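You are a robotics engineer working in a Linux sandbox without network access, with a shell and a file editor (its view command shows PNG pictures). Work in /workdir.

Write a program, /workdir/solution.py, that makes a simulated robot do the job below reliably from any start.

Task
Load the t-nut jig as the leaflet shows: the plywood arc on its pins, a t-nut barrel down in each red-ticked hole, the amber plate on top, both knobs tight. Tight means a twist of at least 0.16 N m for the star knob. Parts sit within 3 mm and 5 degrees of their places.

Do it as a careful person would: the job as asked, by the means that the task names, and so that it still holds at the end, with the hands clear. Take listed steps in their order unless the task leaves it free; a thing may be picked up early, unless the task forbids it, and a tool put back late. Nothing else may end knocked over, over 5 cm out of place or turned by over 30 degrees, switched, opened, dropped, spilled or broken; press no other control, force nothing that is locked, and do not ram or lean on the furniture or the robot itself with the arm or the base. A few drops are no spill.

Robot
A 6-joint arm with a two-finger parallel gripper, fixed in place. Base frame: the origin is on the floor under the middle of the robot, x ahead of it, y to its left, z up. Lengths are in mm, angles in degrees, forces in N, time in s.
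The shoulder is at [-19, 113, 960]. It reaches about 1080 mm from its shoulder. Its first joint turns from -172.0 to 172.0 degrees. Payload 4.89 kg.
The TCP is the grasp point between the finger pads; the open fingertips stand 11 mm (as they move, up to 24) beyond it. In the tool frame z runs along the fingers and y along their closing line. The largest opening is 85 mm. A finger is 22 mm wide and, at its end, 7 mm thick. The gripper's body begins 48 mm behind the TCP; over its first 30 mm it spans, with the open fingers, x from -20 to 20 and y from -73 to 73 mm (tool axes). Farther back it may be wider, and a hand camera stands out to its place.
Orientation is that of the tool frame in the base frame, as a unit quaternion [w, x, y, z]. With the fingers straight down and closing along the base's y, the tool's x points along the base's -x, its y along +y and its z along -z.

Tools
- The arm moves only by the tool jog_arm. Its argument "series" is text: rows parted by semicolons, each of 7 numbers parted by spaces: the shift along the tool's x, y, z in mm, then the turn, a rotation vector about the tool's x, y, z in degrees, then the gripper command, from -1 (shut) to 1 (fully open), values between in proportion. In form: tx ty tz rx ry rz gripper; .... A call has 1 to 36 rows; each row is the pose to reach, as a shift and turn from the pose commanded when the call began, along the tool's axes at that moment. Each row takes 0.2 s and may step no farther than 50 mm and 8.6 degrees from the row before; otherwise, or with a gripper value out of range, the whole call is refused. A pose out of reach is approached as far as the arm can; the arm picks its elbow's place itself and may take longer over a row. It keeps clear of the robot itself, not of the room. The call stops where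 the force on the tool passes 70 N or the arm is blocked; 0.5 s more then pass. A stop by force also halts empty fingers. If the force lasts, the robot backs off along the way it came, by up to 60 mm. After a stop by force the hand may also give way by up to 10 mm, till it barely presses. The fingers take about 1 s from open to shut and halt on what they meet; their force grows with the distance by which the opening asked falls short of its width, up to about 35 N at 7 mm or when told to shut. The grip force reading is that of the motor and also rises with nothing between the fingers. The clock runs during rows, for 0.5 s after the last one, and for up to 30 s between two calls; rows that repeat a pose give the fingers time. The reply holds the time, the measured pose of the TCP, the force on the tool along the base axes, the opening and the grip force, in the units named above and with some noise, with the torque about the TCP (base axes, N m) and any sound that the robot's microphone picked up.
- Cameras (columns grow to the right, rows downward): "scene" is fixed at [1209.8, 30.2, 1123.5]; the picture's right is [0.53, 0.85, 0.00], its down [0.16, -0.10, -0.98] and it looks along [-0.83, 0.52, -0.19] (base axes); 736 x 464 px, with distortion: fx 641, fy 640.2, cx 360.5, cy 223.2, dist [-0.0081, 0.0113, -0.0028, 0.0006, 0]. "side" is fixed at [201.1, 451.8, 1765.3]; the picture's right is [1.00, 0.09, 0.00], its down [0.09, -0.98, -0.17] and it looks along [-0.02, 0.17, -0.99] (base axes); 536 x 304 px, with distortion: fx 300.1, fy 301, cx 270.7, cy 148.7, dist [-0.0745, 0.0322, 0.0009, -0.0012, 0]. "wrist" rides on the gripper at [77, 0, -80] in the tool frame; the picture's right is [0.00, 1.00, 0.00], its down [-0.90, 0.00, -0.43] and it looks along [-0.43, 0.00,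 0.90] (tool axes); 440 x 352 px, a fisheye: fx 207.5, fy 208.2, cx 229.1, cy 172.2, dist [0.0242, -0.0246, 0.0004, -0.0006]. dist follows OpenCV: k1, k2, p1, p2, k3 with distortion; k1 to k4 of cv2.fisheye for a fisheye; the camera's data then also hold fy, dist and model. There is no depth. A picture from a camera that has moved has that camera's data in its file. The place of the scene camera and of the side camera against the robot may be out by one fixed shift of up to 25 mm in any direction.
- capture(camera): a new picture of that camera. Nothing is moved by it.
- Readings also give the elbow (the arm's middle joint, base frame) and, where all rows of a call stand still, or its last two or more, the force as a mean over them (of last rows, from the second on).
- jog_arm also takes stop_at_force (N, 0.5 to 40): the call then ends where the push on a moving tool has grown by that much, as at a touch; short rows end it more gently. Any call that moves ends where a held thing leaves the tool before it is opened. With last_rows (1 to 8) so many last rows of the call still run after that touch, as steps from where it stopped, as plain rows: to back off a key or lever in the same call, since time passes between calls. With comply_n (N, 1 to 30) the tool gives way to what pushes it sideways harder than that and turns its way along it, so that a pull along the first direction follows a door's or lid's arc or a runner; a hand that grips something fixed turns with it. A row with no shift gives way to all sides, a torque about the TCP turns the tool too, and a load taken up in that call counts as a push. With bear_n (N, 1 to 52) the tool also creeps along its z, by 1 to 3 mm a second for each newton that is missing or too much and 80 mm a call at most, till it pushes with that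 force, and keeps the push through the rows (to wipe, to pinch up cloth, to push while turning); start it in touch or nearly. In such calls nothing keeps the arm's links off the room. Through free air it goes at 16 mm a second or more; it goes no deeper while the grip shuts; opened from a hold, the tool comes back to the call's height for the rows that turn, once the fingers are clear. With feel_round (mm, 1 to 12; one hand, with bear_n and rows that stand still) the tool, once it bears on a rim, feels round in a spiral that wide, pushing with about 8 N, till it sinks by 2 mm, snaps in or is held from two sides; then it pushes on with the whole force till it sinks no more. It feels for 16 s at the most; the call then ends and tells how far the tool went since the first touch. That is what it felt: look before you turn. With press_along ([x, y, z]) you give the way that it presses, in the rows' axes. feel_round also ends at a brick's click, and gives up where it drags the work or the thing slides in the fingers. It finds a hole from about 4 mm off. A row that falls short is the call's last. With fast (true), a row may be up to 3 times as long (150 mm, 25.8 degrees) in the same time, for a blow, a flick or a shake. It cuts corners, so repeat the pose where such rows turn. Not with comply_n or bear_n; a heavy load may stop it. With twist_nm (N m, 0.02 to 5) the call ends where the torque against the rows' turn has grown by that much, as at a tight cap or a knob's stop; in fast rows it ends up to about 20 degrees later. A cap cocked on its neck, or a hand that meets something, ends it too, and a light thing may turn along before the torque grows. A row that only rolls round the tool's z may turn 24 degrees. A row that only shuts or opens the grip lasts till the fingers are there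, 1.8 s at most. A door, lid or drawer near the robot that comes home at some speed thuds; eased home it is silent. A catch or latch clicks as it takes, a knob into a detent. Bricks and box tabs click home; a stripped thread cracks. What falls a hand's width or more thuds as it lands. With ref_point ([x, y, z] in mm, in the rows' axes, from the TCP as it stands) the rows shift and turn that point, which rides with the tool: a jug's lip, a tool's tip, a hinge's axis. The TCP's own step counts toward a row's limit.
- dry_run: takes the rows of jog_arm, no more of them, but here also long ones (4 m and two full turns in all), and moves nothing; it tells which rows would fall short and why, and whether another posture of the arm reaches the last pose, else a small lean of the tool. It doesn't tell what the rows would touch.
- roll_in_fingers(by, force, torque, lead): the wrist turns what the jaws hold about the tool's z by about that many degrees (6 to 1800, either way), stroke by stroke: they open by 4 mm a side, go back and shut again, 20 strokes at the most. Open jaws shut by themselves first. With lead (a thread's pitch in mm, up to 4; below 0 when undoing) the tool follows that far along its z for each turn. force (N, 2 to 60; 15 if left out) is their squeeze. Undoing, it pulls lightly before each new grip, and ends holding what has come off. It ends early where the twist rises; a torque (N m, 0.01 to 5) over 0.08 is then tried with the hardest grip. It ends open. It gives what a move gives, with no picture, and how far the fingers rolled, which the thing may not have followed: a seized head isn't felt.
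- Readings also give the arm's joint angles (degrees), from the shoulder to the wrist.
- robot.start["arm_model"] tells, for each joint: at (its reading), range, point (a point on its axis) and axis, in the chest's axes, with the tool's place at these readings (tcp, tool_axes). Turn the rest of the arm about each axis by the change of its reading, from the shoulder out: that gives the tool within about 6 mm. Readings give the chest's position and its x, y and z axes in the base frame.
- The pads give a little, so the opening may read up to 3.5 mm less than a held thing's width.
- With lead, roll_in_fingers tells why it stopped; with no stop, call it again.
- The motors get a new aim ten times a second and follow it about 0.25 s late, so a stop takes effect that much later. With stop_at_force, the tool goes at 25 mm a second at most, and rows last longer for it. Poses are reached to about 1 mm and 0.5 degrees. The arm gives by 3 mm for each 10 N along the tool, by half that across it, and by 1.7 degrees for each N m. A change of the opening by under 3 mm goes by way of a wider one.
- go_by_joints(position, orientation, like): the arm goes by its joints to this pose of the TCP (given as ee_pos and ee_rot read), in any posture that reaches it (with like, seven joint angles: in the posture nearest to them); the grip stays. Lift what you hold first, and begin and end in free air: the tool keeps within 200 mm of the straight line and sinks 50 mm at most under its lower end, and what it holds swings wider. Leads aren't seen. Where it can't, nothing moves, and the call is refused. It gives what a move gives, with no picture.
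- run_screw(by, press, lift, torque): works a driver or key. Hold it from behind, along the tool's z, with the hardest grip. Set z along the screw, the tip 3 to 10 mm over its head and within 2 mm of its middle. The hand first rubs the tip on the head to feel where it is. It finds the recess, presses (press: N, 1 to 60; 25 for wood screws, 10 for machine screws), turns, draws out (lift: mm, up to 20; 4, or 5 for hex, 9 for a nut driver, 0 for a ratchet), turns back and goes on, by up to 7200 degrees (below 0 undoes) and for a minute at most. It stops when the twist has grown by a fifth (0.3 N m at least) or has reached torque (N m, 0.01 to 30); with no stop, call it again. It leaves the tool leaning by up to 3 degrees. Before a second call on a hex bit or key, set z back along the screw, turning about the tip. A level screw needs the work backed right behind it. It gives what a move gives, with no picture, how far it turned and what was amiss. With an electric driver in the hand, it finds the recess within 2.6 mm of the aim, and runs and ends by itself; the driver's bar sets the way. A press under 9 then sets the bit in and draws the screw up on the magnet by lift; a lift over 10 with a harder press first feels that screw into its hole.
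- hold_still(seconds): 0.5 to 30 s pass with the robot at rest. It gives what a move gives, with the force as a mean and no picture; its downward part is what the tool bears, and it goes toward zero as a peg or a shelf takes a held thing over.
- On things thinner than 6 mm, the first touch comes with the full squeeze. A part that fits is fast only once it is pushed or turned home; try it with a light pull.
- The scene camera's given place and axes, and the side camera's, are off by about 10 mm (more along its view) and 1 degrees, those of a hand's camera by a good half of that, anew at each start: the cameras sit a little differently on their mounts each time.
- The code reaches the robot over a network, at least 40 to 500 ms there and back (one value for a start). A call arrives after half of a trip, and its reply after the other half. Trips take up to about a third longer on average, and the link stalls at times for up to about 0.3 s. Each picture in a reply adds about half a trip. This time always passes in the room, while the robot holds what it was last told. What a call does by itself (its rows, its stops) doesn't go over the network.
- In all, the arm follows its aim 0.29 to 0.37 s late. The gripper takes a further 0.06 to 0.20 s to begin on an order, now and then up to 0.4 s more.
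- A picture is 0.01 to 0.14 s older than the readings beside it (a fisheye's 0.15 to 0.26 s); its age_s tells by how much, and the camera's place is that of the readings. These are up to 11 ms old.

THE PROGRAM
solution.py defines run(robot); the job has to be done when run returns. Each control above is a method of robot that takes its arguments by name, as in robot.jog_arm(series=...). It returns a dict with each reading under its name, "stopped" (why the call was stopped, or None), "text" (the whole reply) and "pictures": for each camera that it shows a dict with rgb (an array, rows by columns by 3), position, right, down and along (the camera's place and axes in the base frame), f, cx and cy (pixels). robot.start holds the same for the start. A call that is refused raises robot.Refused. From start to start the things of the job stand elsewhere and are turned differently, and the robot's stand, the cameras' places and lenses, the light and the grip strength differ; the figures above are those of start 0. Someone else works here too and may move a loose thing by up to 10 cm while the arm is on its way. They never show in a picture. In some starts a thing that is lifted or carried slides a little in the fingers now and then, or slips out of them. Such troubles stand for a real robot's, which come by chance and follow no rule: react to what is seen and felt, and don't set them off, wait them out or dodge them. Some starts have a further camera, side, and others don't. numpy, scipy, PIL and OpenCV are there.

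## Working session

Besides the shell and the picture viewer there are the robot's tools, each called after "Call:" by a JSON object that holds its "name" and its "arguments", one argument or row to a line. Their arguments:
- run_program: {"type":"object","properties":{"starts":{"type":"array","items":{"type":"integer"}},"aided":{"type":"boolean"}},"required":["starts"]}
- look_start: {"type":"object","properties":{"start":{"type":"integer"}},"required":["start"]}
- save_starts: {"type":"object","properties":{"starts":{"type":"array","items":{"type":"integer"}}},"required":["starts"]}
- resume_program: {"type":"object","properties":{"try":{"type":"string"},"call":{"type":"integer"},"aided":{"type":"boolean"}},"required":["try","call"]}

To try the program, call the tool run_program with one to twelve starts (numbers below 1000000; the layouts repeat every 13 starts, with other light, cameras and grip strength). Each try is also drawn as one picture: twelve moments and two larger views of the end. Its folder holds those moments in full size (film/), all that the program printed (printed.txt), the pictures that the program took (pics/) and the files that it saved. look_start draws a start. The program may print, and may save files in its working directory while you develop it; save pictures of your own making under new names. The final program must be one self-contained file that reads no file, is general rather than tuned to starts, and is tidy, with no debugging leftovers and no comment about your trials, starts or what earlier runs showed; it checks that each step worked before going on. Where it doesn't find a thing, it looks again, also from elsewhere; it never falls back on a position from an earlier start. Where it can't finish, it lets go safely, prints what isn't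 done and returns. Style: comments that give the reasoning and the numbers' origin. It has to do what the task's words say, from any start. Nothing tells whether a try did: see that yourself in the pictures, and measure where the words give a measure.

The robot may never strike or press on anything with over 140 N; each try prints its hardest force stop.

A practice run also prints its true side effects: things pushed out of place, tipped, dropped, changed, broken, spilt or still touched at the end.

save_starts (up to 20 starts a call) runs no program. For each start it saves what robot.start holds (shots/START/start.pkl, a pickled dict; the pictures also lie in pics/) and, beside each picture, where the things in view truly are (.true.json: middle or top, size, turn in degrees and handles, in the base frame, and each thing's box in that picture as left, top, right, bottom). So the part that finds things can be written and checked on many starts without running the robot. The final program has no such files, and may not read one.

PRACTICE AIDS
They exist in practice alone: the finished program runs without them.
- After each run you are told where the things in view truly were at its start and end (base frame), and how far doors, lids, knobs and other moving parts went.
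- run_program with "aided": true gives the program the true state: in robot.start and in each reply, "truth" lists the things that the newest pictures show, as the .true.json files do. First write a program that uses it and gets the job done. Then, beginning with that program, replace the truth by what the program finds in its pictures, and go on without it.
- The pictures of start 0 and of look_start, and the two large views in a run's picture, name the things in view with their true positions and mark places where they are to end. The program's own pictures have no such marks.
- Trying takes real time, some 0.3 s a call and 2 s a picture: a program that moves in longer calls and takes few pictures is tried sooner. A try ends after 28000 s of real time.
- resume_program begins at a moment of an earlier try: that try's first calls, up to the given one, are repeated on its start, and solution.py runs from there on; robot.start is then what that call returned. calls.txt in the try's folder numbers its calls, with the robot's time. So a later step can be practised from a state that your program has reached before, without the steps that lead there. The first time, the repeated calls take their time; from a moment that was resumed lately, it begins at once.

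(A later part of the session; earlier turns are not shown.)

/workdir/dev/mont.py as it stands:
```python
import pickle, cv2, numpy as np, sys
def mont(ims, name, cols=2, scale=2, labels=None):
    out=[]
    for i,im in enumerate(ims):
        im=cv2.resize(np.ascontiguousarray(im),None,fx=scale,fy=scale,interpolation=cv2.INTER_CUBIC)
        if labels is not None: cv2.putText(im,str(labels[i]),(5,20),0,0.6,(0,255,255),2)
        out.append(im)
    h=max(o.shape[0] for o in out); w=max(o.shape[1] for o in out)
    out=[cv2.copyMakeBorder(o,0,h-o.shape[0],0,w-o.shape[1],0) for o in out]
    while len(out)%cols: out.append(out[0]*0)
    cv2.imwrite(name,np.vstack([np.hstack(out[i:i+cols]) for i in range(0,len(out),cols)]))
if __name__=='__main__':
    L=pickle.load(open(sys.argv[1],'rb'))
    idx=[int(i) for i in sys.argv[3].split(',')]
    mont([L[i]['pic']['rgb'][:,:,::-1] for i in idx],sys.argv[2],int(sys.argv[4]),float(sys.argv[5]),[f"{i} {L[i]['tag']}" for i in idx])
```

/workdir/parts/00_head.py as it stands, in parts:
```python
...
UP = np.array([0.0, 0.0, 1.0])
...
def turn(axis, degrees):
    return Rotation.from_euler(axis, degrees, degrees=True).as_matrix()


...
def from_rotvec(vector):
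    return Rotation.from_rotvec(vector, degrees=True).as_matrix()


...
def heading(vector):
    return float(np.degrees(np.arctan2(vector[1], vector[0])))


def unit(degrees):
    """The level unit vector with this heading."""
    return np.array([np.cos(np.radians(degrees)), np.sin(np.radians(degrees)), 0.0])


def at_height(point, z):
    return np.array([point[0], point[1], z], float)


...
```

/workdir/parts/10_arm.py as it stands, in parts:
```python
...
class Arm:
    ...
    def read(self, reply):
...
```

```bash
cd /workdir; cat runs/010_start0/printed.txt | cut -c1-200 | head -48
```

```text
   fine [-0.35 -0.58  0.8 ] [-0.13  0.22 -0.  ] | [-0.35 -0.08 -0.3 ] [ 0.24 -0.22 -0.  ] | [ 0.15 -0.18 -0.1 ] [-0.13  0.22 -0.  ] | [ 0.05  0.02 -0.2 ] [ 0.24 -0.22 -0.  ]
grip [ -5.5 610.7 761.9] F [0.3, -0.4, -0.4] [0.02, -0.06, -0.01] w 62.3 34.5 t 15.9  []
    true 0 arc lift [-4.0, 597.0, 836.0] 6.0 0
   fine [-1.3   2.22  0.9 ] [-0.11 -0.11  0.  ] | [-0.3   0.22 -0.2 ] [-0.11 -0.23  0.  ] | [ 0.2  -0.38  0.1 ] [0.11 0.57 0.  ] | [-0.3   0.12 -0.2 ] [-0.11 -0.23  0.  ]
    true 1 arc over [149.0, 766.0, 780.0] 0.0 0
down [150.2 779.9 790.9] F [1.1, -0.3, 0.4] [-0.04, -0.09, 0.07] w 62.3 34.3 t 28.1 stopped in row 7: the force on the tool changed by as much a []
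    true 2 arc down [150.0, 766.0, 777.0] 0.0 1
    true 3 arc left [150.0, 764.0, 765.0] 0.0 0
   fine [-0.3  0.2 -1. ] [ 0.   -0.11  0.11] | [-0.5 -0.2  0.5] [ 0.   -0.11  0.11] | [ 0.3 -0.6 -0.3] [ 0.11 -0.11 -0.46] | [-0.2  0.1 -0.1] [-0.23  0.34  0.11]
grip [-25.  679.  775.1] F [-0.1, -0.2, -0.2] [0.0, 0.02, 0.0] w 21.6 34.9 t 41.2  []
    true 4 nut lift [-24.0, 679.0, 833.0] 130.0 0
   fine [ 0.5  -0.09 -0.7 ] [-0.08 -0.08  0.16] | [0.4  0.21 0.4 ] [-0.08 -0.08  0.16] | [-0.8   0.01 -0.4 ] [-0.08 -0.08 -0.4 ] | [ 0.6   0.51 -0.3 ] [0.41 0.08 0.16]
    true 5 nut over [151.0, 799.0, 782.0] 40.0 1
down [150.1 798.8 801.3] F [0.0, 0.2, 2.0] [0.01, 0.0, -0.01] w 21.6 34.9 t 55.4 stopped in row 10: the force on the tool changed by as much  []
    true 6 nut down [150.0, 799.0, 774.0] 40.0 1
    true 7 nut left [150.0, 799.0, 774.0] 40.0 0
   fine [2.3 1.8 1.9] [-0.16 -0.    0.16] | [0.  0.  0.1] [-0.08 -0.08 -0.4 ] | [ 0.   0.  -0.1] [0.32 0.16 0.08] | [0.2 0.1 0.1] [-0.08 -0.08  0.16]
grip [108.2 621.1 775.2] F [-0.2, 0.1, 0.7] [0.03, 0.0, -0.01] w 21.3 35.4 t 68.7  []
    true 8 nut lift [107.0, 621.0, 833.0] 159.0 0
   fine [-0.2  -0.25 -0.1 ] [-0.08 -0.08  0.16] | [-0.2   0.25 -0.4 ] [-0.08 -0.08 -0.4 ] | [-0.4   0.15  0.6 ] [0.32 0.16 0.16] | [ 0.6  -0.35 -0.4 ] [-0.08 -0.08  0.16]
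    true 9 nut over [151.0, 773.0, 782.0] 159.0 0
down [150.4 773.3 801.1] F [-0.1, 0.1, 1.9] [-0.01, 0.05, 0.0] w 21.3 34.6 t 81.0 stopped in row 10: the force on the tool changed by as much  []
    true 10 nut down [150.0, 773.0, 774.0] 159.0 0
    true 10 nut down [150.0, 798.0, 774.0] 40.0 0
    true 11 nut left [150.0, 773.0, 774.0] 160.0 0
    true 11 nut left [150.0, 798.0, 774.0] 40.0 0
   fine [-0.6 -0.9 -1.1] [-0.23 -0.23  0.  ] | [-0.4 -0.7 -0.5] [0.34 0.11 0.  ] | [0.1 0.1 0.5] [0.34 0.11 0.  ] | [ 0.3  0.7 -0.2] [-0.11 -0.23  0.  ]
grip [102.2 555.6 774.8] F [0.0, -0.2, -0.3] [0.01, 0.02, 0.01] w 0.2 25.4 t 95.7  []
   fine [-1.58 -0.91 -1.8 ] [0.22 0.29 0.09] | [-1.18  0.39  0.  ] [0.19 0.13 0.09] | [ 0.72 -0.31 -0.3 ] [-0.22 -0.29 -0.07] | [0.12 0.69 0.3 ] [ 0.22  0.29 -0.07]
down [195.3 751.5 796.8] F [-0.7, -1.1, 1.8] [-0.06, 0.04, 0.04] w 0.2 25.0 t 110.7  []
   fine [ 0.4 -1.4 -1.8] [ 0.11 -0.12  0.21] | [ 0.  -0.2  0. ] [-0.11  0.35 -0.25] | [ 0.2 -0.3 -0.1] [ 0.23 -0.12 -0.25] | [-0.7  0.3 -0.1] [-0.35 -0.33  0.21]
grip [300.3 565.2 761.6] F [0.0, 0.8, -0.6] [-0.01, 0.0, 0.03] w 57.9 33.8 t 126.1  []
    true 16 plate grip [300.0, 565.0, 745.0] 177.0 0
    true 17 plate lift [301.0, 565.0, 864.0] 177.0 0
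   fine [ 0.7  -0.18 -1.1 ] [-0.23  0.34  0.  ] | [0.   0.52 0.3 ] [ 0.   -0.23  0.  ] | [ 0.   -0.78  0.4 ] [0.46 0.11 0.  ] | [ 0.5   0.02 -0.4 ] [ 0.   -0.23  0.  ]
    true 18 plate over [151.0, 773.0, 805.0] -180.0 0
down [149.8 772.9 805.4] F [-0.2, -0.5, 1.7] [0.03, 0.04, -0.01] w 57.9 33.0 t 142.3 stopped in row 14: the force on the tool changed by as much  []
    true 19 plate down [150.0, 773.0, 786.0] -180.0 0
    true 20 plate left [150.0, 772.0, 786.0] 180.0 2
   fine [ 0.   0.7 -2.8] [-0.26  0.02 -0.03] | [-0.4  0.   0. ] [ 0.3  -0.12 -0.03] | [-0.3  0.1  0.1] [-0.26  0.02 -0.03] | [ 0.9 -0.3  0.1] [ 0.15 -0.06 -0.03]
grip [192.8 644.7 777.2] F [-0.1, 0.6, -0.4] [0.0, -0.01, -0.02] w 34.8 34.9 t 158.3  []
    true 21 knob lift [192.0, 646.0, 856.0] 15.0 0
   fine [-0.8   1.82 -1.3 ] [0.16 0.   0.08] | [-0.1  -0.08  0.5 ] [-0.49  0.16  0.16] | [ 0.2  -0.18 -0.3 ] [0.16 0.   0.16] | [ 0.1  -0.08 -0.2 ] [ 0.16  0.   -0.32]
    true 22 knob over [266.0, 773.0, 815.0] 60.0 0
down [266.1 773.  836.9] F [-0.8, -0.1, 1.0] [-0.02, 0.02, 0.01] w 34.8 34.6 t 170.5 stopped in row 7: the force on the tool changed by as much a []
    true 23 knob down [266.0, 773.0, 812.0] 60.0 0
real 199.42983317375183
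rolled [266.  773.4 834. ] F [0.3, -1.0, -0.1] [0.04, -0.03, 0.0] w 51.6 0.0 t 240.3  []
```

```bash
cd /workdir; python3 dev/mont.py runs/010_start0/log.pkl v/a.png 0,1,3,4,5,11,17,18,20,21,22,26 4 1.1
```

```text
(no output)
```

View /workdir/v/a.png

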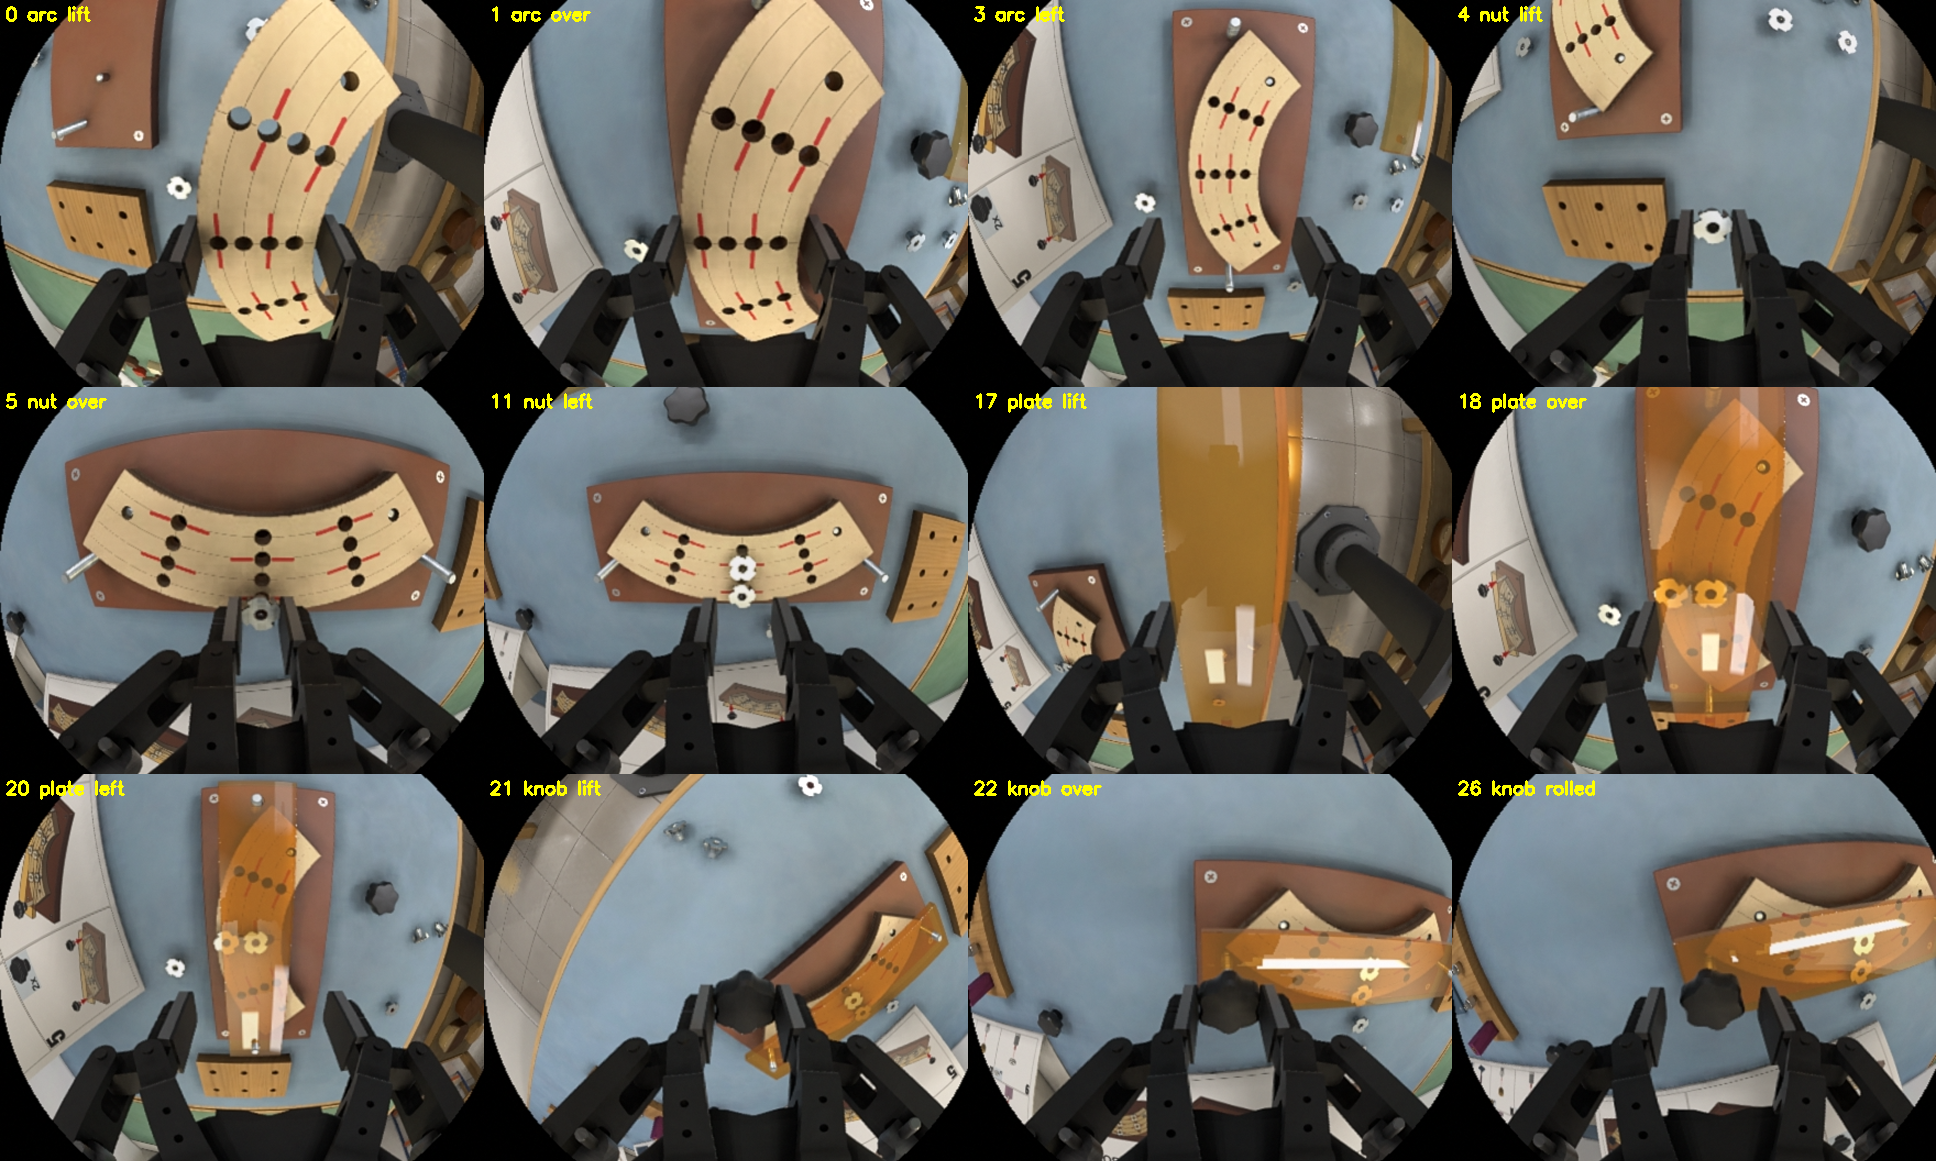

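```bash
cd /workdir; cat > parts/05_parts.py <<'E'


# ------------------------------------------------------------------------------------------------ the kit
# Sizes in mm, triangulated from hand-camera pictures of the parts. The jig's frame has its origin on the bench under
# the middle of the base, x along the base and y toward the studs' side.

BENCH_GUESS = 740.0                     # only aims the first look; the height is then measured
BASE_SIZE, BASE_TOP = (276.0, 116.0), 18.0
SCREWS = np.array([[x, y, BASE_TOP] for x in (-128.0, 128.0) for y in (-48.0, 48.0)])
PINS = np.array([[x, -16.85, BASE_TOP + 12.5] for x in (-76.95, 76.95)])        # their domed tops
STUDS = np.array([[x, 12.0, BASE_TOP + 42.0] for x in (-116.0, 116.0)])         # their tops

# The arc's frame lies in its underside, where the jig's origin falls once it sits on its pins.
ARC_THICK, ARC_CENTRE = 15.0, np.array([0.0, -119.1, 0.0])
ARC_RADII, ARC_HALF_ANGLE = (106.0, 167.0), 45.0
HOLE_ANGLES = np.repeat([-22.5, 0.0, 22.5], 4)
HOLE_RADII = np.tile(119.1 + 12.67 * np.arange(4), 3)
NUT_HOLES = np.array([ARC_CENTRE + r * unit(90 - a) + ARC_THICK * UP for a, r in zip(HOLE_ANGLES, HOLE_RADII)])
ARC_HOLES = np.vstack([NUT_HOLES, [at_height(pin, ARC_THICK) for pin in PINS]])

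PLATE_SIZE, PLATE_THICK = (266.0, 58.0), 10.0
BOARD_SIZE, BOARD_TOP = (96.0, 136.0), 18.0
E
cat > parts/20_view.py <<'E'


# ------------------------------------------------------------------------------------------------ pictures

class Pose:
    """A frame: its origin and axes in the robot's base frame."""

    def __init__(self, origin, axes=None):
        self.origin = np.array(origin, float)
        self.axes = np.eye(3) if axes is None else axes

    @property
    def yaw(self):
        return heading(self.axes[:, 0])

    def __call__(self, points):
        return np.asarray(points, float) @ self.axes.T + self.origin

    def local(self, points):
        return (np.asarray(points, float) - self.origin) @ self.axes

    def times(self, other):
        return Pose(self(other.origin), self.axes @ other.axes)

    def inverse(self):
        return Pose(-self.origin @ self.axes, self.axes.T)

    def nudged(self, change):
        """Shifted by change[:3] (mm) and turned by change[3:] (degrees), along its own axes."""
        return Pose(self(change[:3]), self.axes @ from_rotvec(change[3:]))


def level(origin, yaw):
    return Pose(origin, turn('z', yaw))


class View:
    """A picture with its camera. Colours are kept as logarithms, so that light and colour cast only add to them."""

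    def __init__(self, picture, mount=np.zeros(6)):
        u, _, vt = np.linalg.svd(np.column_stack([picture['right'], picture['down'], picture['along']]))
        self.given = Pose(picture['position'], u @ vt)
        self.camera = self.given.nudged(mount)
        self.focal = np.array([picture['f'], picture.get('fy', picture['f'])])
        self.centre = np.array([picture['cx'], picture['cy']])
        self.dist = np.r_[picture.get('dist', []), np.zeros(5)]
        self.fisheye = picture.get('model') == 'fisheye'
        rgb = np.asarray(picture['rgb'])[..., :3].astype(np.float32)
        self.colour = np.log(rgb + 8)
        rows, columns = np.indices(rgb.shape[:2])
        self.usable = np.ones(rgb.shape[:2], np.float32)
        if self.fisheye:    # its image circle ends about 1.08 focal lengths from the middle
            self.usable[np.hypot(columns - self.centre[0], rows - self.centre[1]) > 1.03 * self.focal[0]] = 0

    def project(self, points):
        q, k = self.camera.local(points), self.dist
        if self.fisheye:
            r = np.hypot(q[..., 0], q[..., 1]) + 1e-9
            angle = np.minimum(np.arctan2(r, q[..., 2]), 1.5)
            a = angle ** 2
            bent = angle * (1 + a * (k[0] + a * (k[1] + a * (k[2] + a * k[3]))))
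            return q[..., :2] * (bent / r)[..., None] * self.focal + self.centre
        depth = np.maximum(q[..., 2], 1.0)
        x, y = np.clip(q[..., 0] / depth, -1.5, 1.5), np.clip(q[..., 1] / depth, -1.5, 1.5)
        a = x * x + y * y
        gain = 1 + a * (k[0] + a * (k[1] + a * k[4]))
        return np.stack([x * gain + 2 * k[2] * x * y + k[3] * (a + 2 * x * x),
                         y * gain + 2 * k[3] * x * y + k[2] * (a + 2 * y * y)], -1) * self.focal + self.centre

    def sample(self, points):
        """The colours at which these points appear, and whether they are in sight."""
        pixels = self.project(points)
        return pick(self.colour, pixels), pick(self.usable, pixels) > 0.99


def pick(image, pixels):
    """The image's values at an array of pixel places, zero outside it."""
    flat = pixels.reshape(-1, 2).astype(np.float32)
    padded = np.vstack([flat, np.zeros((-len(flat) % 512, 2), np.float32)]).reshape(-1, 512, 2)
    values = cv2.remap(image, padded, None, cv2.INTER_LINEAR)
    return values.reshape((-1,) + image.shape[2:])[:len(flat)].reshape(pixels.shape[:-1] + image.shape[2:])


def warmth(colour):
    return colour[..., 0] - colour[..., 2]


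def redness(colour):
    return colour[..., 0] - colour[..., 1]


def greenness(colour):
    return colour[..., 1] - (colour[..., 0] + colour[..., 2]) / 2


def ramp(value, low, high):
    return np.clip((value - low) / (high - low), 0, 1)


class Grid:
    """A raster in the x-y plane of a frame; rows run along y."""

    def __init__(self, frame, xs, ys, cell):
        self.frame, self.cell, self.low = frame, cell, np.array([xs[0], ys[0]], float)
        self.x, self.y = np.meshgrid(np.arange(xs[0], xs[1] + cell / 2, cell), np.arange(ys[0], ys[1] + cell / 2, cell))

    def points(self, z=0.0):
        return self.frame(np.stack([self.x, self.y, np.full(self.x.shape, z)], -1))

    def place(self, row, column, z=0.0):
        return self.frame([*(self.low + self.cell * np.array([column, row])), z])

    def cells(self, points):
        """Column and row of these points."""
        return (self.frame.local(points)[..., :2] - self.low) / self.cell

    def mask(self, outline, grow=0.0):
        mask = np.zeros(self.x.shape, np.uint8)
        corners = [np.round(self.cells(outline) * 16).astype(np.int32)]
        cv2.fillPoly(mask, corners, 1, shift=4)
        if grow > 0:
            cv2.polylines(mask, corners, True, 1, int(round(2 * grow / self.cell)), shift=4)
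        return mask > 0

    def match(self, image, outline, period, rim=10.0, step=4.0):
        """Where a shape stands out most from the rim round it: the contrast and the shape's pose."""
        reach = self.cell * np.ceil((np.linalg.norm(outline[:, :2], axis=1).max() + rim) / self.cell)
        stencil = Grid(Pose([0, 0, 0]), (-reach, reach), (-reach, reach), self.cell)
        best = (-np.inf, None)
        for yaw in np.arange(0, period, step):
            turned = level([0, 0, 0], yaw)(outline)
            inside = stencil.mask(turned)
            around = stencil.mask(turned, rim) & ~inside
            kernel = (inside / inside.sum() - around / around.sum()).astype(np.float32)
            contrast = cv2.filter2D(image.astype(np.float32), -1, kernel, borderType=cv2.BORDER_REPLICATE)
            row, column = np.unravel_index(contrast.argmax(), contrast.shape)
            if contrast[row, column] > best[0]:
                best = (float(contrast[row, column]), level(self.place(row, column), self.frame.yaw + yaw))
        return best


def rectangle(size):
    return np.array([[-1, -1, 0], [1, -1, 0], [1, 1, 0], [-1, 1, 0]]) * np.r_[size, 0] / 2


def circle(radius, count=24, z=0.0):
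    return np.array([radius * unit(angle) + z * UP for angle in np.arange(count) * 360 / count])


def spot_base(view, around, reach, cell):
    """The best match for the jig's base in a picture: the largest step in redness on the bench is its red-brown top."""
    grid = Grid(Pose(at_height(around, BENCH_GUESS + BASE_TOP)), (-reach, reach), (-reach, reach), cell)
    colour, seen = view.sample(grid.points())
    red = redness(colour)
    if not seen.any():
        return 0.0, None
    red = np.where(seen, red, np.median(red[seen]))
    return grid.match(np.clip(red - np.median(red), -0.3, 0.6), rectangle(BASE_SIZE), 180, rim=20, step=cell)
E
cat > /tmp/c.py <<'E'
for f in ('00_head','05_parts','10_arm','20_view'): exec(open(f'parts/{f}.py').read())
import pickle,glob,time
np.set_printoptions(suppress=True,precision=0,linewidth=200)
for s in sorted(int(d.split('/')[1]) for d in glob.glob('shots/*')):
    d=pickle.load(open(f'shots/{s}/start.pkl','rb')); t=time.time(); o=f'{s%13:2d} '
    for c in ('side','scene','wrist'):
        sc,p=spot_base(View(d['pictures'][c]),[0,0,0],1100,6); o+='%s %.2f %s %4.0f | '%(c,sc,p.origin[:2],p.yaw)
    print(o,round(time.time()-t,1))
E
python3 /tmp/c.py | sort -n
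```

```text
 0 side 0.38 [124. 766.]    0 | scene 0.31 [166. 784.]    0 | wrist 0.19 [562. 760.]   84 |  3.6
 0 side 0.38 [130. 754.]    0 | scene 0.30 [130. 754.]    0 | wrist 0.24 [154. 760.]    0 |  3.2
 0 side 0.39 [136. 772.]    0 | scene 0.26 [-770.  856.]  168 | wrist 0.18 [574. 712.]   96 |  4.0
 1 side 0.37 [700. 436.]  138 | scene 0.33 [724. 406.]  138 | wrist 0.34 [712. 412.]  132 |  2.7
 1 side 0.37 [730. 442.]  132 | scene 0.42 [706. 466.]  138 | wrist 0.30 [724. 424.]  138 |  3.8
 1 side 0.39 [724. 430.]  138 | scene 0.36 [730. 400.]  138 | wrist 0.42 [694. 436.]  138 |  2.8
 2 side 0.39 [358. 820.]    0 | scene 0.33 [412. 790.]    0 | wrist 0.18 [124. 784.]   96 |  2.8
 2 side 0.39 [364. 826.]    0 | scene 0.39 [376. 790.]    0 | wrist 0.27 [1072. -566.]  126 |  2.6
 3 side 0.41 [796.  64.]   90 | scene 0.26 [826.  58.]   90 | wrist 0.31 [790.  52.]   90 |  2.7
 3 side 0.41 [820.  40.]   90 | scene 0.35 [778.  -2.]   90 | wrist 0.36 [808.  46.]   90 |  2.8
 4 side 0.34 [ 616. -536.]   42 | scene 0.30 [ 598. -536.]   48 | wrist 0.33 [ 592. -542.]   42 |  2.8
 4 side 0.37 [ 598. -530.]   48 | scene 0.34 [ 604. -506.]   48 | wrist 0.35 [ 586. -542.]   42 |  2.6
 5 side 0.37 [ 412. -746.]    0 | scene 0.45 [ 424. -734.]    0 | wrist 0.39 [ 388. -752.]    0 |  2.9
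 5 side 0.39 [ 388. -770.]    0 | scene 0.27 [ 340. -782.]    0 | wrist 0.38 [ 406. -758.]    0 |  2.9
 5 side 0.39 [ 412. -758.]    0 | scene 0.29 [ 400. -776.]    0 | wrist 0.38 [ 376. -764.]    0 |  3.1
 6 side 0.40 [346. 778.]    0 | scene 0.42 [346. 772.]    0 | wrist 0.20 [ 490. -404.]  126 |  2.9
 6 side 0.40 [358. 778.]    0 | scene 0.29 [382. 802.]    0 | wrist 0.38 [352. 748.]    0 |  2.7
 6 side 0.41 [334. 754.]    0 | scene 0.24 [-512.  772.]  174 | wrist 0.37 [1102. -620.]    0 |  2.9
 7 side 0.38 [196. 766.]    0 | scene 0.37 [226. 724.]    0 | wrist 0.38 [202. 760.]    0 |  2.7
 7 side 0.40 [190. 772.]    0 | scene 0.39 [196. 748.]    0 | wrist 0.40 [196. 754.]    0 |  2.9
 7 side 0.41 [172. 760.]    0 | scene 0.40 [160. 766.]    0 | wrist 0.40 [196. 754.]    0 |  2.9
 8 side 0.37 [676. 310.]  138 | scene 0.26 [118. 904.]  126 | wrist 0.42 [676. 328.]  132 |  3.0
 8 side 0.38 [682. 322.]  132 | scene 0.25 [706. 304.]  132 | wrist 0.27 [670. 352.]  144 |  2.6
 8 side 0.39 [676. 334.]  138 | scene 0.40 [670. 292.]  132 | wrist 0.21 [574. 448.]  132 |  3.0
 9 side 0.41 [298. 724.]    0 | scene 0.34 [274. 712.]    0 | wrist 0.39 [292. 718.]    0 |  2.7
 9 side 0.42 [316. 700.]    0 | scene 0.40 [256. 652.]    0 | wrist 0.23 [154. 706.]  174 |  2.9
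10 side 0.41 [226. 754.]    0 | scene 0.33 [226. 748.]    0 | wrist 0.32 [ 970. -668.]  150 |  2.9
10 side 0.42 [256. 754.]    0 | scene 0.37 [244. 730.]    0 | wrist 0.23 [244. 748.]    0 |  2.7
11 side 0.34 [688. 394.]  138 | scene 0.27 [688. 382.]  138 | wrist 0.37 [670. 394.]  138 |  2.7
11 side 0.35 [664. 394.]  138 | scene 0.34 [688. 364.]  138 | wrist 0.34 [658. 394.]  138 |  2.9
12 side 0.39 [340. 772.]    0 | scene 0.41 [364. 760.]    0 | wrist 0.39 [340. 742.]    0 |  3.0
12 side 0.39 [346. 748.]    0 | scene 0.37 [316. 748.]    0 | wrist 0.44 [352. 748.]    0 |  3.7
12 side 0.40 [370. 748.]    0 | scene 0.25 [388. 766.]    0 | wrist 0.39 [322. 748.]    0 |  3.4
```

```bash
cd /workdir; ls; ls runs; wc parts/* dev/*
```

```text
dev
parts
pics
runs
shots
solution.py
start0
v
002_start1
004_start0
005_start0
006_start0
007_start0
008_start0
009_start0
010_start0
   58   183  1551 parts/00_head.py
   22   193  1307 parts/05_parts.py
  129   795  6757 parts/10_arm.py
  158   802  6806 parts/20_view.py
    3    11   665 dev/c0.pkl
   15    67   880 dev/mont.py
   37   127  1795 dev/motion0.py
   41   184  2576 dev/motion1.py
   40   140  3029 dev/t1.py
   19    53   989 dev/t2.py
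   13    50   786 dev/testlib.py
   54   136  2970 dev/vis0.py
  589  2741 30111 total
```

```bash
cd /workdir; cat parts/00_head.py parts/05_parts.py parts/10_arm.py
```

```text
import itertools

import cv2
import numpy as np
from scipy import ndimage
from scipy.optimize import least_squares, minimize
from scipy.spatial.transform import Rotation

UP = np.array([0.0, 0.0, 1.0])


class Trouble(Exception):
    """A step did not go as planned; the caller looks again or gives up."""


def turn(axis, degrees):
    return Rotation.from_euler(axis, degrees, degrees=True).as_matrix()


def rotvec(matrix):
    return Rotation.from_matrix(matrix).as_rotvec(degrees=True)


def from_rotvec(vector):
    return Rotation.from_rotvec(vector, degrees=True).as_matrix()


def wrap(degrees, period=360.0):
    return (degrees + period / 2) % period - period / 2


def heading(vector):
    return float(np.degrees(np.arctan2(vector[1], vector[0])))


def unit(degrees):
    """The level unit vector with this heading."""
    return np.array([np.cos(np.radians(degrees)), np.sin(np.radians(degrees)), 0.0])


def at_height(point, z):
    return np.array([point[0], point[1], z], float)


def apart(a, b):
    """Level distance between two points."""
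    return float(np.hypot(a[0] - b[0], a[1] - b[1]))


def hand_pose(yaw, lean=0.0):
    """Fingers down with the camera on the side that yaw points to; a positive lean lifts the camera."""
    x = unit(yaw)
    return np.column_stack([x, np.cross(-UP, x), -UP]) @ turn('y', lean)


def finger_reach(opening):
    """How far the fingertips stand beyond the TCP: the fingers swing on 57.5 mm links (11 mm open, 24 mm shut)."""
    return np.sqrt(57.5 ** 2 - (opening / 2 - 5.7) ** 2) - 33.3


# ------------------------------------------------------------------------------------------------ the kit
# Sizes in mm, triangulated from hand-camera pictures of the parts. The jig's frame has its origin on the bench under
# the middle of the base, x along the base and y toward the studs' side.

BENCH_GUESS = 740.0                     # only aims the first look; the height is then measured
BASE_SIZE, BASE_TOP = (276.0, 116.0), 18.0
SCREWS = np.array([[x, y, BASE_TOP] for x in (-128.0, 128.0) for y in (-48.0, 48.0)])
PINS = np.array([[x, -16.85, BASE_TOP + 12.5] for x in (-76.95, 76.95)])        # their domed tops
STUDS = np.array([[x, 12.0, BASE_TOP + 42.0] for x in (-116.0, 116.0)])         # their tops

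# The arc's frame lies in its underside, where the jig's origin falls once it sits on its pins.
ARC_THICK, ARC_CENTRE = 15.0, np.array([0.0, -119.1, 0.0])
ARC_RADII, ARC_HALF_ANGLE = (106.0, 167.0), 45.0
HOLE_ANGLES = np.repeat([-22.5, 0.0, 22.5], 4)
HOLE_RADII = np.tile(119.1 + 12.67 * np.arange(4), 3)
NUT_HOLES = np.array([ARC_CENTRE + r * unit(90 - a) + ARC_THICK * UP for a, r in zip(HOLE_ANGLES, HOLE_RADII)])
ARC_HOLES = np.vstack([NUT_HOLES, [at_height(pin, ARC_THICK) for pin in PINS]])

PLATE_SIZE, PLATE_THICK = (266.0, 58.0), 10.0
BOARD_SIZE, BOARD_TOP = (96.0, 136.0), 18.0


# ------------------------------------------------------------------------------------------------ the arm

class Arm:
    """Moves the tool to poses in the base frame.

    Rows count from the commanded pose, and the tool scatters round that by about 0.5 mm. So the commanded pose is
    kept here, rather than taken from each reading, which would add the scatter up."""

    def __init__(self, robot):
        self.robot = robot
        start = robot.start
        self.model = {key: np.array(value, float) for key, value in start['arm_model'].items()}
        self.chest, self.chest_axes = np.array(start['chest position']), np.array(start['chest axes']).T
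        self.read(start)
        self.aim, self.aim_axes = self.tcp, self.axes
        self.opening = min(self.width, 85.0)

    def read(self, reply):
        w, x, y, z = reply['ee_rot']
        self.tcp, self.axes = np.array(reply['ee_pos'], float), Rotation.from_quat([x, y, z, w]).as_matrix()
        self.joints = np.array(reply['joint angles'], float)
        self.width = reply['gripper_width']
        self.force = np.array(reply.get('mean force', reply['contact_force']), float)
        self.reply = reply
        return reply

    def chain(self, joints):
        """TCP, tool axes, and each joint's point and axis at these joint angles."""
        model, axes, shift = self.model, self.chest_axes, self.chest
        points, directions = [], []
        for point, axis, change in zip(model['point'], model['axis'], joints - model['at']):
            points.append(axes @ point + shift)
            directions.append(axes @ axis)
            step = cv2.Rodrigues(axis * np.radians(change))[0]
            axes, shift = axes @ step, shift + axes @ (point - step @ point)
        return axes @ model['tcp'] + shift, axes @ model['tool_axes'].T, np.array(points), np.array(directions)

    def solve(self, tcp, axes, joints):
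        """Joint angles for a pose, in the posture of the given ones; None when out of reach."""
        joints = joints.copy()
        for _ in range(25):
            now, now_axes, points, directions = self.chain(joints)
            # An error of 1 rad weighs like 300 mm.
            error = np.r_[tcp - now, 300 * cv2.Rodrigues(axes @ now_axes.T)[0].ravel()]
            if np.linalg.norm(error) < 1.0:
                return joints
            jacobian = np.hstack([np.cross(directions, now - points), 300 * directions]).T
            step = np.degrees(jacobian.T @ np.linalg.solve(jacobian @ jacobian.T + 25 * np.eye(6), error))
            joints += step * min(1.0, 20 / np.abs(step).max())
        return None

    def allowed(self, joints, spare=4.0):
        low, high = self.model['range'].T
        return joints is not None and bool(np.all(((joints > low + spare) & (joints < high - spare)) | (low == high)))

    def path(self, tcp, axes, step=45.0, since=None):
        """Poses on the straight way to a pose, and the joint angles at its end; None if the joints allow no way.

        The tool's lean and its roll change evenly. The roll goes the long way round if the wrist's stop bars the short."""
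        start, start_axes, joints = since or (self.aim, self.aim_axes, self.joints)
        leans, yaws = [], []
        for frame in (start_axes, axes):
            pivot = np.cross(-UP, frame[:, 2])
            lean = pivot / max(np.linalg.norm(pivot), 1e-9) * np.degrees(np.arccos(np.clip(-frame[2, 2], -1, 1)))
            leans.append(lean)
            yaws.append(heading(from_rotvec(-lean) @ frame[:, 0]))
        short = wrap(yaws[1] - yaws[0])
        for roll in (short, short - np.copysign(360, short)):
            angle = np.hypot(roll, np.linalg.norm(leans[1] - leans[0]))
            count = int(max(1, np.ceil(np.linalg.norm(tcp - start) / step), np.ceil(angle / 7.5)))
            poses = [(start + k * (tcp - start),
                      from_rotvec(leans[0] + k * (leans[1] - leans[0])) @ hand_pose(yaws[0] + k * roll))
                     for k in np.arange(1, count + 1) / count]
            angles = joints
            for pose in poses[:-1][2::3] + poses[-1:]:
                angles = self.solve(*pose, angles)
                if not self.allowed(angles):
                    break
            else:
                return poses, angles
        return None

    def jog(self, poses, **options):
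        grip = np.clip(self.opening / 42.5 - 1, -1, 1)
        rows = [np.r_[self.aim_axes.T @ (tcp - self.aim), rotvec(self.aim_axes.T @ axes), grip] for tcp, axes in poses]
        series = '; '.join(' '.join('%.3f' % value for value in row) for row in rows)
        return self.read(self.robot.jog_arm(series=series, **options))

    def move(self, tcp, axes=None, step=45.0, opening=None, settle=False, **options):
        """Goes straight to a pose, `step` mm a row. Returns True if a touch that was asked for ended the move."""
        tcp, axes = np.array(tcp, float), self.aim_axes if axes is None else axes
        way = self.path(tcp, axes, step)
        if way is None:
            raise Trouble('a pose is out of reach')
        if opening is not None:
            self.opening = opening
        poses = way[0] + way[0][-1:] * settle
        # 22 rows turn by 165 degrees at most, so that a call's rotation vectors never wrap.
        batch = 22 if np.linalg.norm(rotvec(self.aim_axes.T @ poses[0][1])) > 4.5 else 36
        for first in range(0, len(poses), batch):
            rows = poses[first:first + batch]
            stopped = self.jog(rows, **options)['stopped']
            astray = np.linalg.norm(self.tcp - rows[-1][0]) > 6 or np.linalg.norm(rotvec(self.axes.T @ rows[-1][1])) > 3
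            if stopped or astray or 'comply_n' in options:
                self.aim, self.aim_axes = self.tcp, self.axes
            else:
                self.aim, self.aim_axes = rows[-1]
            if stopped and 'stop_at_force' in options:
                return True
            if stopped or astray:
                raise Trouble('the arm fell short of its aim (%s)' % stopped)
        return False

    def ease(self, tcp, axes=None, step=2.0, comply_n=20, **options):
        """A short, exact move. A yielding call counts from where the tool is and follows its rows to about 0.2 mm."""
        axes = self.aim_axes if axes is None else axes
        self.aim, self.aim_axes = self.tcp, self.axes
        return self.move(tcp, axes, step, comply_n=comply_n, **options)

    def grip(self, opening):
        """Sets the opening (0: shut, with full force) and returns the width that the fingers came to."""
        self.opening = opening
        self.jog([(self.aim, self.aim_axes)] * 2)
        return self.width

    def rest(self, seconds=0.5):
        return self.read(self.robot.hold_still(seconds=seconds))
```

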